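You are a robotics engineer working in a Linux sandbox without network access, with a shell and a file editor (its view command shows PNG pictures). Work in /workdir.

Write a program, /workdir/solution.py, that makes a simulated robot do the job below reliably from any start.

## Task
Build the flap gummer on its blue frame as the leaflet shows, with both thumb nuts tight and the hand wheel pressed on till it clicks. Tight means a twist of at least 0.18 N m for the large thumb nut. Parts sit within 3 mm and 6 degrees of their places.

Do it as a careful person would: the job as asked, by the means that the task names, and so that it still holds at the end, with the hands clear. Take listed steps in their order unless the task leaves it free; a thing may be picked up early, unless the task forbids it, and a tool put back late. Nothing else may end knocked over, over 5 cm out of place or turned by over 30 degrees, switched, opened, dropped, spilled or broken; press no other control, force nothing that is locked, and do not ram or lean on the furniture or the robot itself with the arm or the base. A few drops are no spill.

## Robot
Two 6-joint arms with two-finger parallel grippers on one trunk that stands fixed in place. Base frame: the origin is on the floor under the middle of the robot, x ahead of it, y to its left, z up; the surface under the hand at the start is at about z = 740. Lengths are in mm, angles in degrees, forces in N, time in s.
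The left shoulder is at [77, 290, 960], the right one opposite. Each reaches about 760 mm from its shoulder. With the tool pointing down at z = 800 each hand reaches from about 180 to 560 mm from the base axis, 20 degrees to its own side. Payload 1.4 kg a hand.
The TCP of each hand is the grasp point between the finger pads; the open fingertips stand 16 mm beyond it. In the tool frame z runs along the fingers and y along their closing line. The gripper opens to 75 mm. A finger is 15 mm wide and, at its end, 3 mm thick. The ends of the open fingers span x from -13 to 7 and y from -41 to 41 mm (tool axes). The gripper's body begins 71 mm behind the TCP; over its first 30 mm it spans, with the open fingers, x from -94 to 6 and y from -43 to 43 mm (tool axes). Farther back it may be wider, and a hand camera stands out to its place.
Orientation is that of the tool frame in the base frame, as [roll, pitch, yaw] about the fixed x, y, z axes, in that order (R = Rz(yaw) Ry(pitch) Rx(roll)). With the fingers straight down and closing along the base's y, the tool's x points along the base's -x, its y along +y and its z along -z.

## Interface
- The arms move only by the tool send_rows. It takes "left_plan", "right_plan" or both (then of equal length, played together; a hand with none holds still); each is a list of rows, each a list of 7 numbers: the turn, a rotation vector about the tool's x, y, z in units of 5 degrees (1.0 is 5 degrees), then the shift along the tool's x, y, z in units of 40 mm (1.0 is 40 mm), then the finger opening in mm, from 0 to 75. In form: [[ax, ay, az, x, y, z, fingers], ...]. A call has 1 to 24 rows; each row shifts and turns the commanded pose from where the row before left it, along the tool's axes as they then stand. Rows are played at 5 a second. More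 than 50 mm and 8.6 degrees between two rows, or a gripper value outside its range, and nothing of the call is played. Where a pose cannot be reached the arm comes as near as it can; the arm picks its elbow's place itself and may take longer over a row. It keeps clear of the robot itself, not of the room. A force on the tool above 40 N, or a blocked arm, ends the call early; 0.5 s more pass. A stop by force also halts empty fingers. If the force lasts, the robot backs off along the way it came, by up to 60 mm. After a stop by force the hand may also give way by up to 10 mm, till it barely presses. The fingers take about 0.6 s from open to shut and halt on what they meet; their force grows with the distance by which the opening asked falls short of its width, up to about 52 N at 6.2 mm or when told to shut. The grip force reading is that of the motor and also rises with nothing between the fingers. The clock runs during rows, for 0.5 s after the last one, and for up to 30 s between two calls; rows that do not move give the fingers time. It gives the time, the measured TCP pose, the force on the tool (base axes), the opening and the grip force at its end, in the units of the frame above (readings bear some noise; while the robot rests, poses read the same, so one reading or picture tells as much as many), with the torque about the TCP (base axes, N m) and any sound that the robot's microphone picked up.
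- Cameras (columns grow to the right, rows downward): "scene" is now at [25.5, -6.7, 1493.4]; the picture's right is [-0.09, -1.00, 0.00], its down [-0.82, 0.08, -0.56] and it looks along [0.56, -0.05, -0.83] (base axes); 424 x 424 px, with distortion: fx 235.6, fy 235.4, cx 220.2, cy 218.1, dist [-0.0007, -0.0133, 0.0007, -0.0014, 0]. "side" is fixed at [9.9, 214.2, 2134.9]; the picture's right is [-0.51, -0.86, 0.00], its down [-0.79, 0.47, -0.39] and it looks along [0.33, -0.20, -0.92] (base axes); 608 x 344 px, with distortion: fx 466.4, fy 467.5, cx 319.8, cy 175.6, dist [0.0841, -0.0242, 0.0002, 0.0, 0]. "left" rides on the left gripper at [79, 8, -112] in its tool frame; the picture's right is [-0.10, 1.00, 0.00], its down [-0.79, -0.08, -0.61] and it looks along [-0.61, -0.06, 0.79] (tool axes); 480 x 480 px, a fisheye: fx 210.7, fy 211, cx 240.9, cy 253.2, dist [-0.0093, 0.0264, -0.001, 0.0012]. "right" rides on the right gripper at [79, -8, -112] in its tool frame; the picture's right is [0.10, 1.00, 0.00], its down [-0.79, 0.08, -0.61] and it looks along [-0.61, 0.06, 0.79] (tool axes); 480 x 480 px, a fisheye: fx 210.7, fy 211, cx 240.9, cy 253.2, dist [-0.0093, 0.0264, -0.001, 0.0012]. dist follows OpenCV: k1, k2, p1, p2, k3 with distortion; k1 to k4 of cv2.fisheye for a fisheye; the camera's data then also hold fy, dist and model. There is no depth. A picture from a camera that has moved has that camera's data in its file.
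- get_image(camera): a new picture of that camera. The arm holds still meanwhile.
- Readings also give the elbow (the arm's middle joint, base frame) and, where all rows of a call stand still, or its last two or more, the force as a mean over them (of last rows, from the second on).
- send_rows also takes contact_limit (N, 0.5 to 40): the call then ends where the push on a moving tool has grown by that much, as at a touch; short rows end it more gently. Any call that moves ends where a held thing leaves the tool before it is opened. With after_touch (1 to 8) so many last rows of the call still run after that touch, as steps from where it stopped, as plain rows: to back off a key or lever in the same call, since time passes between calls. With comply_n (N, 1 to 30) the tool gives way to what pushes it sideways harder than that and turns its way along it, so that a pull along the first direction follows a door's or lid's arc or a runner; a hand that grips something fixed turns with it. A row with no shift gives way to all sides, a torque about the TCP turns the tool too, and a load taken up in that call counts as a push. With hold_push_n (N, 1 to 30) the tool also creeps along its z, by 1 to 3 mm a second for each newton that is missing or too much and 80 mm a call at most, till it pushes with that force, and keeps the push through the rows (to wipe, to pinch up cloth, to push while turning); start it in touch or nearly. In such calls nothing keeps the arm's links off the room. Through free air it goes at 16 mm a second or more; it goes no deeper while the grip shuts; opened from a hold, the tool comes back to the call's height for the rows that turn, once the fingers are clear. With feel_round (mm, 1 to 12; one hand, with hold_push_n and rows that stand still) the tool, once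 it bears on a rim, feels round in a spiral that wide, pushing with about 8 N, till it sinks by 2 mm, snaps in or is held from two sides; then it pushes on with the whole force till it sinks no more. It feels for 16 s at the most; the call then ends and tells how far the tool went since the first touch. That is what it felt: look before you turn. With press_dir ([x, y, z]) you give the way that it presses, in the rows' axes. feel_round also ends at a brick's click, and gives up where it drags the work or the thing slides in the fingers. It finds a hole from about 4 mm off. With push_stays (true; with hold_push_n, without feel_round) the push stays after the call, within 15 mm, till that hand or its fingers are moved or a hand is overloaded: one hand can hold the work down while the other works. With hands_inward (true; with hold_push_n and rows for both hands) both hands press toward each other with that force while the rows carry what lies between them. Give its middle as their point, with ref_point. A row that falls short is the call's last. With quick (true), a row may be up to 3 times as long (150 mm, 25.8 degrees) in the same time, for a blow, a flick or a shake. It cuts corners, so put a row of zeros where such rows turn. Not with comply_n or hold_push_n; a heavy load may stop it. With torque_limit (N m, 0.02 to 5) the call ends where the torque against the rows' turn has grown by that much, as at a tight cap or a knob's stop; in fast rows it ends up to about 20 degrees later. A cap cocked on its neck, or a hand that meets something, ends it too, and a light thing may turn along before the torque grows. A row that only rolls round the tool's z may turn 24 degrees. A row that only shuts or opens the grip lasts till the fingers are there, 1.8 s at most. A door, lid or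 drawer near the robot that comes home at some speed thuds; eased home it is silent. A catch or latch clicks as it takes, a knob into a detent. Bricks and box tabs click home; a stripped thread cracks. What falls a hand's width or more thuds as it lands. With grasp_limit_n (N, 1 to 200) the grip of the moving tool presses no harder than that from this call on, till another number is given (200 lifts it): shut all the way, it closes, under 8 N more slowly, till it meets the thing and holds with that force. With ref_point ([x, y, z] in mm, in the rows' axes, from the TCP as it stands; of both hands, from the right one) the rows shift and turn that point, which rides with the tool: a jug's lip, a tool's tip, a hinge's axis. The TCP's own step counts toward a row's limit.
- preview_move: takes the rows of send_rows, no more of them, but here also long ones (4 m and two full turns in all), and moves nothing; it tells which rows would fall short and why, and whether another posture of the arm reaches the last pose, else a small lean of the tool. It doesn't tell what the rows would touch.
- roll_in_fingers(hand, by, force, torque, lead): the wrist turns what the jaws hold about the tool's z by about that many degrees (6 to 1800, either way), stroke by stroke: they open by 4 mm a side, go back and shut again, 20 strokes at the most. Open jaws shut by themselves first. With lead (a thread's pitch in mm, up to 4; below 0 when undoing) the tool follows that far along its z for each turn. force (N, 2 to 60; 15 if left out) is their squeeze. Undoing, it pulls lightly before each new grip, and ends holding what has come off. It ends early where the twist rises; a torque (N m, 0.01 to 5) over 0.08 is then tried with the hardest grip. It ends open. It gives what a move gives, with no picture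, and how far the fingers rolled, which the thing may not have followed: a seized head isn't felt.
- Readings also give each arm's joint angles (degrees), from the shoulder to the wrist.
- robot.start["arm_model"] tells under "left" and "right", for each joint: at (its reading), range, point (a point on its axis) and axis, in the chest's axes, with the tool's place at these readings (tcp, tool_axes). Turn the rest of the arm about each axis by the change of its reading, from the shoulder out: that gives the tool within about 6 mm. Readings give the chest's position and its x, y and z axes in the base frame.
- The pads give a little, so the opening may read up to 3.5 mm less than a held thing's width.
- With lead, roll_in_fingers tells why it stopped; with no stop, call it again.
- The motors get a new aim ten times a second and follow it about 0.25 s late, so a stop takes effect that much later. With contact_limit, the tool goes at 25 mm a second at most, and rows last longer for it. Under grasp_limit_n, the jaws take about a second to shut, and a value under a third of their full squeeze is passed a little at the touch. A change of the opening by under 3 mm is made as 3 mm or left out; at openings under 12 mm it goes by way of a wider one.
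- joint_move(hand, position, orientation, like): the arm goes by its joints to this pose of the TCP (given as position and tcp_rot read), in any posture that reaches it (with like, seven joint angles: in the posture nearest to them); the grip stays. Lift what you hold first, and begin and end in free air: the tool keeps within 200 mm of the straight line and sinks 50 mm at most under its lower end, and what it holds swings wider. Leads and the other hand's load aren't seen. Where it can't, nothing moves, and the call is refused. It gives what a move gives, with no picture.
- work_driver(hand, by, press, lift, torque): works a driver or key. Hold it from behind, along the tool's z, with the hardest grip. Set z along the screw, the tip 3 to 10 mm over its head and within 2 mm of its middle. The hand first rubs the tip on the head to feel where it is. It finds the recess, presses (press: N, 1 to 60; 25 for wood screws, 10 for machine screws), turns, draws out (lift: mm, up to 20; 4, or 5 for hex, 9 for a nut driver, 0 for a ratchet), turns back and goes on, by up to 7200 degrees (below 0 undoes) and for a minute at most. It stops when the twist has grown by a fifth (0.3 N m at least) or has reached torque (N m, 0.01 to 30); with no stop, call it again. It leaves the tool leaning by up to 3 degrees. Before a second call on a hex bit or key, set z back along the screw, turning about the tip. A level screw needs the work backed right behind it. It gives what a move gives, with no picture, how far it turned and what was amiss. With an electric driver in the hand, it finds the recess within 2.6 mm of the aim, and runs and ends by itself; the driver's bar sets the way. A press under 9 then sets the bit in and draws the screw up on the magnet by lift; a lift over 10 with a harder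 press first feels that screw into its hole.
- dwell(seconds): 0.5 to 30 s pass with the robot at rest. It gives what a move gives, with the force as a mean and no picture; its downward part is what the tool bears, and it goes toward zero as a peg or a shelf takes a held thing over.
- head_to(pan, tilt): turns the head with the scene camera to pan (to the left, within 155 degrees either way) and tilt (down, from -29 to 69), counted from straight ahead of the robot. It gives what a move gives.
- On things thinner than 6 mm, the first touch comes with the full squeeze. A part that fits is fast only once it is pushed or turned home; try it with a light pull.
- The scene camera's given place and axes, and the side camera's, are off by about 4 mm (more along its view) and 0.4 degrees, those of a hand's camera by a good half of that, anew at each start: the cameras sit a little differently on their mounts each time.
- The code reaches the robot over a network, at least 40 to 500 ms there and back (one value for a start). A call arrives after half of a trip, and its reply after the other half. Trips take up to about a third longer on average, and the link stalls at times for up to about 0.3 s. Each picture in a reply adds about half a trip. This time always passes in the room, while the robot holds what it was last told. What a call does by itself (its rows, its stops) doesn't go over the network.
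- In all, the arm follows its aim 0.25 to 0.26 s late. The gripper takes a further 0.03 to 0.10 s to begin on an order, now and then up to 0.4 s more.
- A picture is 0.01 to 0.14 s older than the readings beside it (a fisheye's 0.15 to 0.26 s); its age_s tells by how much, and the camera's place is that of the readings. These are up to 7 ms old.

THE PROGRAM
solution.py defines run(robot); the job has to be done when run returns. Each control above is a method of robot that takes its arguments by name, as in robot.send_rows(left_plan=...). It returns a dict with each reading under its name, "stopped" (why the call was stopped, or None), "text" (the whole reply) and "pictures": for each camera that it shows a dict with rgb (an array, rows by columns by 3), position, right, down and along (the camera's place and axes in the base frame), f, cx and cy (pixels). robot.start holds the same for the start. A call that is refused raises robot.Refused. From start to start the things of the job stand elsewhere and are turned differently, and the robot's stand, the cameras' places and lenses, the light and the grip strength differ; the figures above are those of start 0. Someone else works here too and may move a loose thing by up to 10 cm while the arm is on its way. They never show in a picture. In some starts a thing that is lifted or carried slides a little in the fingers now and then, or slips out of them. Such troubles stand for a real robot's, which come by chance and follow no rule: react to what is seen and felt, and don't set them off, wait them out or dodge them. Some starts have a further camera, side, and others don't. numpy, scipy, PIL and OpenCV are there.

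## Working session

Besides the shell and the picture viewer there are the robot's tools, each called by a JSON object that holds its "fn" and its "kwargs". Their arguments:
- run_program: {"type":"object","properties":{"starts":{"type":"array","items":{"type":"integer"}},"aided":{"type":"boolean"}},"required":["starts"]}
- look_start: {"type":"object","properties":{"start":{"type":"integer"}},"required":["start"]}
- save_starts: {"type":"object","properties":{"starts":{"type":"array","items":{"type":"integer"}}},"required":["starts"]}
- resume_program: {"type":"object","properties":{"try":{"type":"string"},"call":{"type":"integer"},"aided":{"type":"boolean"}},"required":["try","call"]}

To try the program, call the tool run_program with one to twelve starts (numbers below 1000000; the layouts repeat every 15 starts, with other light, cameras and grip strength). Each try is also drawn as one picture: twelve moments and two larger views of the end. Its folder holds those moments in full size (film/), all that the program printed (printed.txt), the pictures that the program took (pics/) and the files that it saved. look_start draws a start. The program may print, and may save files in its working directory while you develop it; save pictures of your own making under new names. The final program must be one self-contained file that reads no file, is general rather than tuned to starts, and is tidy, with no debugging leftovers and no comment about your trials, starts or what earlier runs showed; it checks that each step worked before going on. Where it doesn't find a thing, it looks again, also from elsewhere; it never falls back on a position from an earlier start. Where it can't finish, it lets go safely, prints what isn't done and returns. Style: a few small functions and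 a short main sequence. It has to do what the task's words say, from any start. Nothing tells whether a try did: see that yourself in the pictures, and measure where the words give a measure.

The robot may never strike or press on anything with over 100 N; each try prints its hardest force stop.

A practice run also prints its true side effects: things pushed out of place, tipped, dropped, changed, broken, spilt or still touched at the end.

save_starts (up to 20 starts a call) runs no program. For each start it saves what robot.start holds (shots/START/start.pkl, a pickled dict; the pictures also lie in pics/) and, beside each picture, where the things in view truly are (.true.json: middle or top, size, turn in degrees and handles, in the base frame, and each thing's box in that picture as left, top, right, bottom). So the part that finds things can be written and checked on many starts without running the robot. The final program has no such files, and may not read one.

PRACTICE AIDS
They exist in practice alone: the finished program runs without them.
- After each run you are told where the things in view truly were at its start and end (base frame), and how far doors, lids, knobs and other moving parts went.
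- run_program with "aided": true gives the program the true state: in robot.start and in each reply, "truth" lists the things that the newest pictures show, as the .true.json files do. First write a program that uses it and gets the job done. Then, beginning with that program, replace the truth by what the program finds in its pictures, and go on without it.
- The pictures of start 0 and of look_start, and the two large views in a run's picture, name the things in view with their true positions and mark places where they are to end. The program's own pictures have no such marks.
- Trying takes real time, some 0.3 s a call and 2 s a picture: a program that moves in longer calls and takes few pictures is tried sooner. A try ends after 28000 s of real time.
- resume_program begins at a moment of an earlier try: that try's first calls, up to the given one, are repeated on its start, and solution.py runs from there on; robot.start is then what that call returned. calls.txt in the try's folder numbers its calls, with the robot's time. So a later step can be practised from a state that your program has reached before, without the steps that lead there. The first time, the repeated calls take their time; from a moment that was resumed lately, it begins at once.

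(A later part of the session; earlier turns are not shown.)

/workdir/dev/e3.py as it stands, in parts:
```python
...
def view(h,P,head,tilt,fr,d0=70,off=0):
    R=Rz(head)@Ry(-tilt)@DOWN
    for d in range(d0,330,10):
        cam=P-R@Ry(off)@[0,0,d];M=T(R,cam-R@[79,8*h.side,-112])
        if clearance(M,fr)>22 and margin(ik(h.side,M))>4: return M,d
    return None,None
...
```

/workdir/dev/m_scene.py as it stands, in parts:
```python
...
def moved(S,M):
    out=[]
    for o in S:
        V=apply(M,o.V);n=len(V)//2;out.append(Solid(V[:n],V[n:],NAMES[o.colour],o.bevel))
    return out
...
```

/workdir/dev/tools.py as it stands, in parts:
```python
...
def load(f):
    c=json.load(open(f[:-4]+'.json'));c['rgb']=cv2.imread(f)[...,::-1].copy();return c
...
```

View /workdir/v/a.png

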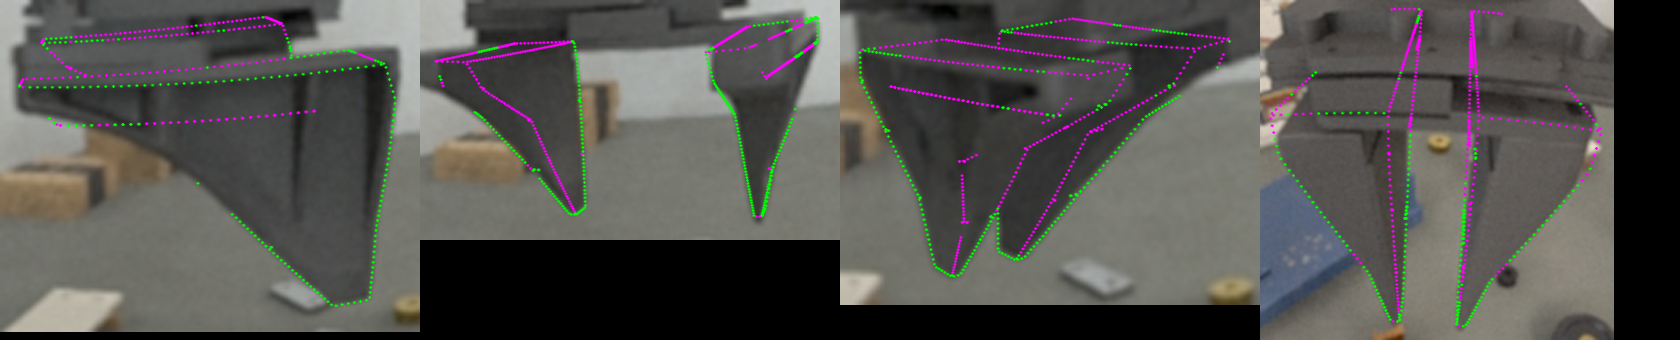

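```bash
cd /workdir; mkdir -p src
cat > src/a_geometry.py <<'E'
"""Builds the flap gummer with two soft arms, guided by the hand cameras. Lengths in mm, angles in degrees."""
import itertools

import cv2
import numpy as np
from scipy.optimize import least_squares
from scipy.spatial.transform import Rotation

BENCH = 740.0
DOWN = np.diag([-1.0, 1, -1])
UP = np.array([0.0, 0, 1])


class Trouble(Exception):
    """A step did not work out."""


# ---------------------------------------------------------------- geometry

def turn(vector):
    return Rotation.from_rotvec(np.array(vector, float), degrees=True).as_matrix()


def rotvec(rotation):
    return Rotation.from_matrix(rotation[..., :3, :3]).as_rotvec(degrees=True)


def about(axis, angle):
    return turn(np.multiply.outer(angle, np.eye(3)["xyz".index(axis)]))


def pose(rotation=np.eye(3), place=(0, 0, 0)):
    out = np.zeros(np.broadcast_shapes(np.shape(rotation)[:-2], np.shape(place)[:-1]) + (4, 4))
    out[..., :3, :3], out[..., :3, 3], out[..., 3, 3] = rotation, place, 1
    return out


def shift(x=0, y=0, z=0):
    return pose(place=(x, y, z))


def on_bench(x, y, yaw):
    return pose(about("z", yaw), np.stack(np.broadcast_arrays(x, y, BENCH), -1))


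def nudge(six):
    """The pose for a rotation vector and a shift."""
    return pose(turn(six[:3]), six[3:])


def difference(a, b):
    """The rotation vector and shift, in a's axes, that lead from a to b."""
    step = inv(a) @ b
    return np.concatenate([rotvec(step), step[..., :3, 3]], -1)


def carry(where, points):
    return np.asarray(points) @ np.swapaxes(where[..., :3, :3], -1, -2) + where[..., None, :3, 3]


def unit(vector):
    return vector / (norm(vector)[..., None] + 1e-12)


def norm(vector):
    return np.linalg.norm(vector, axis=-1)


def line(a, b, step=12.0):
    """Poses on the straight way from a to b, without a."""
    six = difference(a, b)
    count = int(max(norm(six[3:]) / step, norm(six[:3]) / 4)) + 1
    return [a @ nudge(six * (i + 1) / count) for i in range(count)]


inv = np.linalg.inv

E
cat > src/b_shapes.py <<'E'

# ---------------------------------------------------------------- shapes

# Red against blue, green against purple, and lightness, all relative to the bench; nan stands for any.
ANY = np.nan
COLOURS = dict(bench=(0, 0, 0), blue=(-.55, -.05, ANY), bronze=(.95, -.1, ANY), brass=(.8, .15, ANY),
               red=(.75, -.4, ANY), orange=(1, -.28, ANY), yellow=(1.1, .25, ANY), wood=(.55, -.08, ANY),
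               cream=(.1, 0, 1), steel=(0, 0, ANY), black=(0, 0, -1), hole=(ANY, ANY, -2), finger=(0, 0, -1))
TINTS = np.array(list(COLOURS.values()), float)
FINGER = list(COLOURS).index("finger")


class Solid:
    """A convex solid between two rings of corners."""

    def __init__(self, lower, upper, colour, bevel=0.0):
        count = len(lower)
        self.colour, self.bevel = list(COLOURS).index(colour), bevel
        self.corners = c = np.vstack([lower, upper]).astype(float)
        i = np.arange(count)
        j = (i + 1) % count
        lids = [np.cross(c[k + 1] - c[k], c[k + count // 2 + 1] - c[k]) for k in (0, count)]
        normals, anchors = unit(np.vstack([np.cross(c[j] - c[i], c[i + count] - c[i]), *lids])), c[np.r_[i, 0, count]]
        self.normals = normals * np.sign(((anchors - c.mean(0)) * normals).sum(1))[:, None]
        self.offsets = (self.normals * anchors).sum(1)
        self.faces = [*c[np.c_[i, j, j + count, i + count]], c[:count], c[count:]]
        self.edges = c[np.c_[np.r_[i, i + count, i], np.r_[j, j + count, i + count]]]
        self.sides = self.normals[np.c_[np.r_[i, i, i], np.r_[0 * i + count, 0 * i + count + 1, (i - 1) % count]]]


class Shape:
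    """Some solids, with points along their edges."""

    def __init__(self, *solids, step=2.0):
        self.solids = solids
        self.normals, self.offsets, self.corners, edges, sides = (
            np.concatenate([getattr(solid, name) for solid in solids])
            for name in ("normals", "offsets", "corners", "edges", "sides"))
        self.low, self.high = self.corners.min(0), self.corners.max(0)
        self.middle, self.radius = (self.low + self.high) / 2, norm(self.high - self.low) / 2
        along = edges[:, 1] - edges[:, 0]
        counts = np.ceil(norm(along) / step).astype(int) * (norm(along) > .5)
        edge = np.repeat(np.arange(len(edges)), counts)
        share = np.concatenate([(np.arange(count) + .5) / count for count in counts if count])
        self.points = edges[edge, 0] + share[:, None] * along[edge]
        self.tangents, self.sides = unit(along[edge]), sides[edge]
        self.bevels = np.concatenate([[solid.bevel] * len(solid.edges) for solid in solids])[edge]

    def outline(self, eye):
        """Points, directions and bevels of the edges that would show from eye if nothing hid them."""
        facing = np.einsum("ijk,ik->ij", self.sides, eye - self.points) > 0
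        rim, both, flat = facing[:, 0] ^ facing[:, 1], self.sides.sum(1), self.sides.prod(1).sum(1)
        outward = unit(np.cross(self.tangents, eye - self.points))
        outward = np.where(rim[:, None], outward * np.sign((outward * both).sum(1))[:, None], unit(both))
        points = self.points + self.bevels[:, None] * (outward - both / (1 + flat)[:, None])
        shown = rim | (facing.all(1) & (flat < .8))
        return points[shown], self.tangents[shown], self.bevels[shown]


def span(size):
    return (-size, size) if np.isscalar(size) else size


def prism(x, outline, colour, bevel=0.0):
    return Solid(*[[(end, y, z) for y, z in outline] for end in span(x)], colour, bevel)


def box(x, y, z, colour, bevel=0.0):
    y, z = span(y), span(z)
    return prism(x, [(y[0], z[0]), (y[1], z[0]), (y[1], z[1]), (y[0], z[1])], colour, bevel)


def circle(radius):
    count = 12 if radius < 5 else 24
    angles = np.arange(count) * 2 * np.pi / count
    return np.c_[np.cos(angles), np.sin(angles)] * radius * 2 / (1 + np.cos(np.pi / count))


def peg(x, y, z, radius, colour):
    return Solid(*[[(x + u, y + v, end) for u, v in circle(radius)] for end in z], colour)


def hole(x, y, z, radius):
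    return peg(x, y, (z - .3, z + .1), radius, "hole")


def axle(x, radius, colour="steel"):
    return prism(x, circle(radius), colour)


def frame_end(s):
    """Posts, lugs, pins and stud at one end of the frame: x runs along the rollers, y from the label to the back."""
    x, base, top = (s * 83.4, s * 96.7), 21.8, 108
    outlines = ([(-14.5, base), (5.3, base), (5.3, 105), (2.3, top), (-14.5, top)],
                [(25.5, base), (45.3, base), (45.3, top), (28.5, top), (25.5, 105)],
                [(45.3, base), (48.8, base), (48.8, 58), (45.3, 61)],
                [(57.8, base), (67.3, base), (67.3, 60), (60.8, 60), (57.8, 57)])
    blocks = ((x, (5.3, 25.5), 45), (x, (48.8, 57.8), 48.5), ((s * 59.2, s * 72.5), (-61, -15.9), 64),
              ((s * 42.4, s * 58), (-13.6, -10.8), 26), ((s * 42.4, s * 58), (41.5, 45.2), 26),
              ((s * 77.1, s * 80.6), (.3, 30), 26))
    pins = ((90, 35.4, (top, 136.5), 2.9), (90, -4.6, (top, 120), 2.5),
            (66, -51.1, (64, 83.6), 2.5), (66, -23.1, (64, 83.6), 2.5))
    return ([prism(x, outline, "blue") for outline in outlines]
            + [box(u, v, (base, height), "blue") for u, v, height in blocks]
            + [peg(s * u, v, z, radius, "steel") for u, v, z, radius in pins])


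def finger(s, gap, more=0.0):
    """One finger in the tool's axes, grown by more."""
    rings = [[(x, s * (gap / 2 + y), z) for x, y in ((back - more, -more), (5.5 + more, -more),
                                                     (5.5 + more, thick + more), (back - more, thick + more))]
             for z, back, thick in ((16 + more, -5, 3), (-10, -26, 9), (-35, -45, 20), (-52, -83, 28), (-64, -90, 28))]
    return [Solid(a, b, "finger") for a, b in zip(rings, rings[1:])]


BOTH = (-1, 1)
PALM = [box((-90, 3), 44, (-90, -68), "finger"), peg(-44, 0, (-250, -90), 30, "finger")]
SHAPES = {
    "frame": Shape(box(105, (-69.5, 71.2), (0, 21.8), "blue", 2.4), *frame_end(-1), *frame_end(1), step=2.5),
    "block": Shape(box(10.3, 5.4, (0, 4), "bronze"),
                   *[prism(10.3, [(s * 5.4, 0), (s * 9.6, 0), (s * 9.6, 30.6), (s * 7, 30.6), (s * 5.4, 29)], "bronze")
                     for s in BOTH],
                   *[box((t * 7.6, t * 10.3), (s * 9.6, s * 13.3), (0, 30.6), "bronze") for s in BOTH for t in BOTH]),
    "trough": Shape(box(74.5, 23.5, (0, 1.5), "steel"), *[box(75.8, (s * 23.5, s * 25), (0, 22.8), "steel") for s in BOTH],
                    *[box((s * 74.3, s * 75.8), 23.5, (0, 22.8), "steel") for s in BOTH]),
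    "brass roller": Shape(axle(69, 17, "brass"), axle(78.2, 7.6), axle(102.8, 4.9), axle((102, 106), 7.3),
                          axle((106, 119), 3.7)),
    "red roller": Shape(axle(69, 13.9, "red"), axle(78.2, 7.6), axle(102.8, 4.9)),
    "wiper": Shape(box(100, 4.1, (0, 22), "steel"), box(81.5, (-20.6, -4.1), (5, 6.6), "yellow")),
    "cap": Shape(box(11, 28.9, (0, 8.4), "steel"), hole(0, -20, 8.4, 3.35), hole(0, 20, 8.4, 3.35)),
    "buffer": Shape(peg(0, 0, (0, 9.3), 9, "black"), hole(0, 0, 9.3, 3.3)),
    "nut": Shape(peg(0, 0, (0, 12.1), 12.5, "brass"), hole(0, 0, 12.1, 2.95)),
    "wheel": Shape(peg(0, 0, (15, 23), 27, "black"), peg(0, 0, (0, 15), 9, "black"), peg(0, 0, (22, 23.2), 6, "brass")),
    "table": Shape(box(79.9, 28, (0, 5.8), "cream"), *[hole(s * 66, t * 14, 5.8, 3.4) for s in BOTH for t in BOTH]),
    "fence": Shape(box(7, 25.8, (0, 15.6), "orange"), hole(0, -14, 15.6, 3.4), hole(0, 14, 15.6, 3.4)),
    "rack": Shape(box(100, 74.5, (0, 3.6), "wood"),
                  *[box((s * 83.5, s * 93.5), (y + t * 5, y + t * 15), (3.6, 29), "wood")
                    for s in BOTH for t in BOTH for y in (-40, 40)]),
}

E
cat > src/c_vision.py <<'E'

# ---------------------------------------------------------------- seeing

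def tint(rgb):
    light = rgb.mean(-1) + .2
    red, green, blue = np.moveaxis(rgb, -1, 0)
    return np.stack([(red - blue) / light, (green - (red + blue) / 2) / light, np.log(np.maximum(light, .1) / 1.2)], -1)


def cast(scene, rays):
    """Depth, colour and normal at which rays from the camera meet the scene: (shape, pose in the camera) pairs."""
    normals = np.vstack([shape.normals @ where[:3, :3].T for shape, where in scene]).astype(np.float32)
    offsets = np.concatenate([shape.offsets + shape.normals @ where[:3, :3].T @ where[:3, 3] for shape, where in scene])
    solids = [solid for shape, _ in scene for solid in shape.solids]
    first = np.cumsum([0] + [len(solid.offsets) for solid in solids[:-1]])
    slope = rays.astype(np.float32) @ normals.T + np.float32(1e-9)
    reach, far = (offsets - .03).astype(np.float32) / slope, np.float32(1e9)
    enter = np.where(slope < 0, reach, -far)
    near = np.maximum.reduceat(enter, first, 1)
    near[(near > np.minimum.reduceat(np.where(slope < 0, far, reach), first, 1)) | (near < 0)] = far
    depth, colours = near.min(1), np.array([solid.colour for solid in solids])
    return depth, np.where(depth < far, colours[near.argmin(1)], 0), normals[(enter == depth[:, None]).argmax(1)]


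class View:
    """A picture of a hand's fisheye camera, with colours relative to the bench's."""

    def __init__(self, picture, hand):
        self.hand, self.joints = hand, hand.joints
        self.focal, self.centre = np.array([picture["f"], picture["fy"]]), np.array([picture["cx"], picture["cy"]])
        self.bend = np.r_[picture["dist"][::-1], 1]
        self.gripper = Shape(*finger(-1, hand.gap, 1.2), *finger(1, hand.gap, 1.2), *PALM, step=50)
        self.rgb = picture["rgb"].astype(np.float32)
        samples = self.rgb[20:200:4, 100:380:4].reshape(-1, 3) + 1
        self.white = np.median(samples, 0)
        for tolerance in (.15, .08):
            off = np.abs(samples / samples.mean(1)[:, None] - self.white / self.white.mean()).max(1)
            self.white = np.median(samples[off <= max(tolerance, off.min())], 0)
        self.rgb /= self.white

    @property
    def pose(self):
        return self.hand.tool_at(self.joints) @ self.hand.mount

    def project(self, points):
        """Pixels of points in the camera's axes."""
        off = norm(points[..., :2])[..., None] + 1e-9
        angle = np.arctan2(off, points[..., 2:])
        return points[..., :2] / off * angle * np.polyval(self.bend, angle ** 2) * self.focal + self.centre

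    def rays(self, pixels):
        flat = (pixels - self.centre) / self.focal
        angle = off = norm(flat)[..., None] + 1e-9
        for _ in range(8):
            angle = off / np.polyval(self.bend, angle ** 2)
        return np.concatenate([flat / off * np.sin(angle), np.cos(angle)], -1)

    def inside(self, pixels):
        return ((pixels > 3) & (pixels < len(self.rgb) - 4)).all(-1) & (norm(pixels - self.centre) < 235)

    def sample(self, pixels, smooth=cv2.INTER_LINEAR):
        return cv2.remap(self.rgb, pixels.astype(np.float32), None, smooth)

    def scene(self, shape, where, others):
        """The shape, the gripper and such other things as lie in line with the shape, in the camera's axes."""
        scene = [(s, inv(self.pose) @ p) for s, p in [(shape, where), *[(o.shape, o.pose) for o in others]]]
        middles = np.array([carry(p, s.middle)[0] for s, p in scene])
        sizes = np.arcsin(np.minimum([s.radius for s, _ in scene] / norm(middles), 1))
        near = np.arccos(np.clip(unit(middles) @ unit(middles[0]), -1, 1)) < sizes + sizes[0]
        return [*itertools.compress(scene, near), (self.gripper, inv(self.hand.mount))]


class Edges:
    """The edges of a shape that should show in a view, and the steps of colour that are due across them."""

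    def __init__(self, view, shape, where, others, most=800):
        scene = view.scene(shape, where, others)
        self.view, self.pose = view, scene[0][1]
        points, tangents, bevels = shape.outline(inv(self.pose)[:3, 3])
        seen = carry(self.pose, points)
        keep = np.flatnonzero(view.inside(view.project(seen)))
        keep = keep[np.linspace(0, len(keep) - 1, min(len(keep), most)).astype(int)]
        keep = keep[cast(scene, unit(seen[keep]))[0] > norm(seen[keep]) - 1 - 4 * bevels[keep]]
        pixels = view.project(seen[keep])
        across = unit(view.project(seen[keep] + .1 * tangents[keep] @ self.pose[:3, :3].T) - pixels) @ [[0, 1], [-1, 0]]
        gap = (.9 + 95 * bevels[keep] / norm(seen[keep]))[:, None] * across
        (_, a, facing_a), (_, b, facing_b) = (cast(scene, view.rays(pixels + s * gap)) for s in BOTH)
        real = ((a != b) | ((facing_a * facing_b).sum(1) < .8)) & (a + b > 0) & (a != FINGER) & (b != FINGER)
        self.points, self.pixels, self.across = points[keep[real]], pixels[real], across[real]
        if len(self.points) < 8:
            raise Trouble("the thing is out of sight")
        step = np.nan_to_num(TINTS[b[real]] - TINTS[a[real]])
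        hue = norm(step[:, :2])[:, None]
        self.due = np.where(hue > .3, step * [1, 1, 0] / (.4 * hue ** 2 + 1e-6), np.sign(step) * [0, 0, 6.5])
        self.worth = np.where(self.due.any(1), 1, .5)

    def contrast(self, before, after):
        agree = np.clip(np.einsum("ijk,ik->ij", tint(after) - tint(before), self.due), 0, 1)
        step = norm(after - before) / (after + before + .6).mean(-1)
        return np.where(self.worth[:, None] < 1, .5, agree) * step ** 2 / (step ** 2 + .12 ** 2)

    def search(self, reach):
        """Lists the steps in the picture along each edge's normal, with their weights."""
        offsets = np.arange(-reach - 1.5, reach + 1.6, .5)
        lines = self.pixels[:, None] + offsets[:, None] * self.across[:, None]
        along = (self.across @ [[0, 1], [-1, 0]])[:, None]
        colours = sum(self.view.sample(lines + s * along, cv2.INTER_CUBIC) for s in (-.8, 0, .8)) / 3
        steps = norm(colours[:, 2:] - colours[:, :-2])
        a, b, c = steps[:, 1:-3], steps[:, 2:-2], steps[:, 3:-1]
        peak = (b > a) & (b >= c)
        self.offsets = offsets[3:-3] + peak * .25 * (a - c) / np.minimum(a - 2 * b + c, -1e-6)
        self.weights = peak * self.contrast(colours[:, :-6], colours[:, 6:])

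    def match(self, moved, blur):
        weights = self.weights * np.exp(-(self.offsets - moved[:, None]) ** 2 / (2 * blur ** 2))
        best = np.arange(len(moved)), weights.argmax(1)
        return self.offsets[best] - moved, weights[best]

    def slopes(self):
        """How far each edge moves in the picture when the shape turns or shifts in its own axes."""
        seen = carry(self.pose, self.points)
        slope = np.stack([((self.view.project(seen + .01 * axis) - self.pixels) * self.across).sum(1) * 100
                          for axis in self.pose[:3, :3].T], 1)
        return np.hstack([np.radians(np.cross(self.points, slope)), slope])

    def best_slide(self, reach):
        """The turn of the line of sight that lays the edges best on the picture, and how well."""
        slides = np.mgrid[-reach:reach + 1, -reach:reach + 1].reshape(2, -1).T
        sides = (self.view.sample((self.pixels + s * 1.2 * self.across)[:, None] + slides) for s in BOTH)
        scores = self.contrast(*sides).sum(0) / self.worth.sum()
        old, new = self.view.rays(self.pixels.mean(0) + [(0, 0), slides[scores.argmax()]])
        return pose(turn(np.degrees(np.cross(old, new)))), scores.max()


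def refine(view, shape, guess, spread, others=(), blurs=(3, 1.5, .8), start=None):
    """Lays the shape's edges on the picture. spread: how far off the guess may be, as turns and shifts in the
    shape's axes. Gives the pose and the share of the edges that were found."""
    where, trust = guess if start is None else start, np.diag(1 / np.square(spread, dtype=float))
    for blur in blurs:
        edges = Edges(view, shape, where, others)
        edges.search(int(2 * blur + 1.5))
        slopes, strayed, change = edges.slopes(), difference(guess, where), np.zeros(6)
        for narrowing in (1, 1, .8, .8, .6, .6, .6):
            errors, weights = edges.match(slopes @ change, blur * narrowing)
            pull = slopes.T * weights * min(4, 400 / len(weights))
            change += np.linalg.solve(pull @ slopes + trust, pull @ errors - trust @ (change + strayed))
        where = where @ nudge(change)
    return where, edges.match(slopes @ change, 1)[1].sum() / edges.worth.sum()

E
cat > src/d_arm.py <<'E'

# ---------------------------------------------------------------- arms

LOWEST = np.array([-145, -88, -72, -178, -88, -118.0])
HIGHEST = np.array([145, 118, 85, -2, 88, 118.0])
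UPPER_ARM, FOREARM, WRIST, TOOL = np.array([(0, 0, 264), (245, 0, 60), (0, 0, -74), (-44, 0, -166.3)])


def forward(side, joints):
    """The tool's pose for the joint angles of the left (side 1) or right (-1) arm."""
    rotation = about("z", joints[0])
    place = np.array([60, 300 * side, 960]) + rotation @ [20, 0, 0]
    for angle, link in zip(joints[1:4], (UPPER_ARM, FOREARM, WRIST)):
        rotation = rotation @ about("y", angle)
        place = place + rotation @ link
    rotation = rotation @ about("x", joints[4]) @ about("z", joints[5])
    return pose(rotation @ DOWN, place + rotation @ TOOL)


def inverse(side, tool):
    """The joint angles for one or many poses of the tool; out of reach, the elbow's goes beyond its range."""
    rotation = tool[..., :3, :3] @ DOWN
    x, y, z = np.moveaxis(tool[..., :3, 3] - rotation @ TOOL - [60, 300 * side, 960], -1, 0)
    swing = np.arctan2(y, x)
    cos, sin = np.cos(swing)[..., None], np.sin(swing)[..., None]
    ahead, aside = cos * rotation[..., 0, :] + sin * rotation[..., 1, :], cos * rotation[..., 1, :] - sin * rotation[..., 0, :]
    pitch = np.arctan2(ahead[..., 2], rotation[..., 2, 2])
    x, z, upper, fore = np.hypot(x, y) - 20 + 74 * np.sin(pitch), z + 74 * np.cos(pitch), norm(UPPER_ARM), norm(FOREARM)
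    bend = np.arccos(np.clip((x * x + z * z - upper ** 2 - fore ** 2) / (2 * upper * fore), -1, 1))
    shoulder = np.arctan2(x, z) - np.arctan2(fore * np.sin(bend), upper + fore * np.cos(bend))
    elbow = bend - np.arctan2(FOREARM[0], FOREARM[2])
    return np.degrees(np.stack([swing, shoulder, elbow, pitch - shoulder - elbow, -np.arcsin(aside[..., 2].clip(-1, 1)),
                                np.arctan2(aside[..., 0], aside[..., 1])], -1))


class Hand:
    """One arm. Its joints stick, so each is aimed past its goal by a lead that is learnt on the way."""

    def __init__(self, robot, name):
        self.robot, self.name, self.side = robot, name, 1 if name == "left" else -1
        self.offsets = np.zeros(6)
        self.sag, self.slack = np.zeros(6), np.array([.5, 1.5, 1, 1.6, 1.1, 1.1])
        self.opening = 75.0
        self.read(robot.start)
        self.aim = self.joints
        camera = robot.start["pictures"][name]
        axes = turn(rotvec(np.transpose([camera["right"], camera["down"], camera["along"]])))
        self.mount = inv(self.tool) @ pose(axes, camera["position"])

    def read(self, reply):
        name, side = self.name, self.side
        rough = np.delete(reply[name + "_joint angles"], 2) * [-side, 1, 1, 1, side, side] - [0, 0, 90, 90, 90 * side, 0]
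        rotation = Rotation.from_euler("xyz", reply[name + "_tcp_rot"], degrees=True).as_matrix()
        self.joints = np.clip(inverse(side, pose(rotation, reply[name + "_position"])), rough - .1, rough + .1)
        self.gap, self.reply = reply[name + "_width"], reply

    def tool_at(self, joints):
        return forward(self.side, joints + self.offsets)

    def joints_for(self, tool):
        return inverse(self.side, tool) - self.offsets

    def margin(self, tool):
        """How far the joints stay from the ends of their ranges at these poses."""
        joints = self.joints_for(tool)
        return np.minimum(joints - LOWEST, HIGHEST - joints).min(-1)

    @property
    def tool(self):
        return self.tool_at(self.joints)

    def look(self):
        return View(self.robot.get_image(camera=self.name)["pictures"][self.name], self)

    def jump(self, joints):
        """Goes by the joints; afterwards the aim is known for certain."""
        goal = forward(self.side, joints)
        angles = Rotation.from_matrix(goal[:3, :3]).as_euler("xyz", degrees=True)
        self.read(self.robot.joint_move(hand=self.name, position=goal[:3, 3].tolist(), orientation=angles.tolist()))
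        self.aim = joints

    def rows(self, aims):
        """The rows that lead the aim through these joint angles."""
        rows = []
        for aim in np.clip(aims, LOWEST, HIGHEST):
            for count in itertools.count(1):
                poses = np.array([forward(self.side, joints) for joints in np.linspace(self.aim, aim, count + 1)])
                steps = difference(poses[:-1], poses[1:])
                if norm(steps[:, :3]).max() < 8.4 and norm(steps[:, 3:]).max() < 48:
                    break
            rows += [[*step.tolist(), float(self.opening)] for step in steps / [5, 5, 5, 40, 40, 40]]
            self.aim = aim
        return rows

    def play(self, aims, **options):
        rows = self.rows(aims)
        for first in range(0, len(rows), 24):
            self.read(self.robot.send_rows(**{self.name + "_plan": rows[first:first + 24]}, **options))
            if self.reply["stopped"] or "out of reach" in self.reply["text"]:
                reason = self.reply["stopped"] or "out of reach"
                self.jump(self.joints)
                raise Trouble(f"the {self.name} arm was stopped: {reason}")

E
cat > dev/mk.sh <<'E'
#!/bin/bash
# usage: dev/mk.sh [extra files]  -> solution.py = src/*.py + extra
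cd /workdir; cat src/[a-y]_*.py "$@" > solution.py; cat src/[a-y]_*.py > dev/S.py; python3 -m py_compile solution.py
E
cat > dev/x1.py <<'E'
import pickle
SURVEY=[(-55,330,10,-30),(-45,470,40,20),(-25,400,20,-60),(-20,480,40,-10),(-10,330,5,50),(10,480,35,45),(15,330,10,0),(40,470,35,-10),(50,330,10,30),(75,440,30,0),(90,300,5,-20)]
def park(h): h.jump(np.array([60*h.side,-25,15,-10,0,0.]))
def survey_pose(h,az,r,tilt,head):
    a=np.radians(az*h.side);return pose(about('z',(az+head)*h.side)@about('y',-tilt)@DOWN,[60+r*np.cos(a),300*h.side+r*np.sin(a),925])
def run(robot):
    np.set_printoptions(precision=2,suppress=True,linewidth=200)
    H=[Hand(robot,n) for n in('left','right')];log=[];fr=[]
    for h in H:park(h)
    rng=np.random.default_rng(1)
    for h in H:
        for s in SURVEY:
            G=survey_pose(h,*s);q=h.joints_for(G)
            if h.margin(G)<0: print('no',s);continue
            h.play([q,q,q]);r=robot.get_image(camera=h.name)
            log.append(dict(hand=h.name,pic=r['pictures'][h.name],q=h.joints,truth=r['truth'],gap=h.gap,mount=h.mount))
        for r,z,t in((400,900,0),(560,900,30)) if h.side<0 else ((330,900,0),(660,900,45)):
            G=pose(about('y',-t)@DOWN,[60+r,300*h.side+h.side*(120 if r>500 else 0),z]) if r<500 else survey_pose(h,20,r,t,0)
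            q0=h.joints_for(G);h.play([q0]*3);sl=np.array([.5,1.5,1,1.6,1.1,1.1])
            for k in range(14):
                s=rng.choice([-1,1],6)*np.where(np.abs(h.joints-q0)>1,0,1)-np.sign(h.joints-q0)*(np.abs(h.joints-q0)>1)
                aim=h.joints+s*(sl*rng.uniform(.7,1.3)+rng.choice([.2,.5,1.5]));q=h.joints;hold=int(rng.choice([1,3,5]))
                h.play([aim]*hold);q1=h.joints;h.play([q1] if k%2 else [aim]*3);fr.append((h.side,r,hold,k%2,q,aim,q1,h.joints))
        park(h)
    pickle.dump((log,fr,robot.start['truth']),open('log.pkl','wb'))
E
dev/mk.sh dev/x1.py; cat > /tmp/a.py <<'E'
import sys;sys.path.insert(0,'/workdir')
from solution import *
import pickle,time
class R: start=pickle.load(open('shots/0/start.pkl','rb'))
h=Hand(R,'right');print(h.joints,h.tool,h.mount)
for s in SURVEY: G=survey_pose(h,*s);print(s,h.joints_for(G).round(),h.margin(G).round(),(G@h.mount)[:3,3].round())
t=time.time();print(len(h.rows([h.joints_for(G)])),time.time()-t)
for r,t in((560,30),(660,45)):print(h.margin(survey_pose(h,20,r,t,0)))
E
./py /tmp/a.py
```

```text
[-35.75945887   5.44119034  11.56107068 -16.11040094  -0.99229515
  35.05513909] [[-9.99667998e-01  1.20980522e-02 -2.27492972e-02  2.52200000e+02]
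 [ 1.22138563e-02  9.99913114e-01 -4.95840570e-03 -4.73100000e+02]
 [ 2.26873336e-02 -5.23461614e-03 -9.99728905e-01  9.69300000e+02]
 [ 0.00000000e+00  0.00000000e+00  0.00000000e+00  1.00000000e+00]] [[ 9.63255126e-02 -7.86961172e-01 -6.09437043e-01  7.94676154e+01]
 [ 9.95347534e-01  7.74896141e-02  5.72594728e-02 -8.22509681e+00]
 [ 2.16405941e-03 -6.12117205e-01  7.90764089e-01 -1.11684314e+02]
 [ 0.00000000e+00  0.00000000e+00  0.00000000e+00  1.00000000e+00]]
(-55, 330, 10, -30) [ 56.  14.  11. -33.   5.  28.] 31.0 [ 249. -128. 1021.]
(-45, 470, 40, 20) [ 49.  21.   8. -67. -15. -18.] 65.0 [276. -31. 959.]
(-25, 400, 20, -60) [ 23.  25.  -4. -31.  18.  60.] 29.0 [ 421. -244. 1003.]
(-20, 480, 40, -10) [ 18.  22.   7. -69.   8.   9.] 67.0 [ 400. -209.  959.]
(-10, 330, 5, 50) [  6.  17.   7. -27.  -4. -46.] 25.0 [ 312. -192. 1029.]
(10, 480, 35, 45) [ -5.  32. -11. -45. -26. -45.] 43.0 [ 452. -282.  971.]
(15, 330, 10, 0) [-15.  14.  10. -34.   0.   0.] 32.0 [ 282. -368. 1021.]
(40, 470, 35, -10) [-41.  23.   3. -61.   7.   9.] 59.0 [ 304. -545.  971.]
(50, 330, 10, 30) [-51.  14.  11. -33.  -5. -28.] 31.0 [ 247. -458. 1021.]
(75, 440, 30, 0) [-75.  20.   6. -56.  -0.   0.] 54.0 [ 134. -607.  982.]
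(90, 300, 5, -20) [-88.  12.  13. -30.   2.  18.] 28.0 [  22. -519. 1029.]
9 0.003997325897216797
26.502255371857558
-4.239214888208764
```

```bash
cd /workdir; sed -i 's/(660,900,45)/(590,900,45)/' dev/x1.py; dev/mk.sh dev/x1.py
```

```text
(no output)
```

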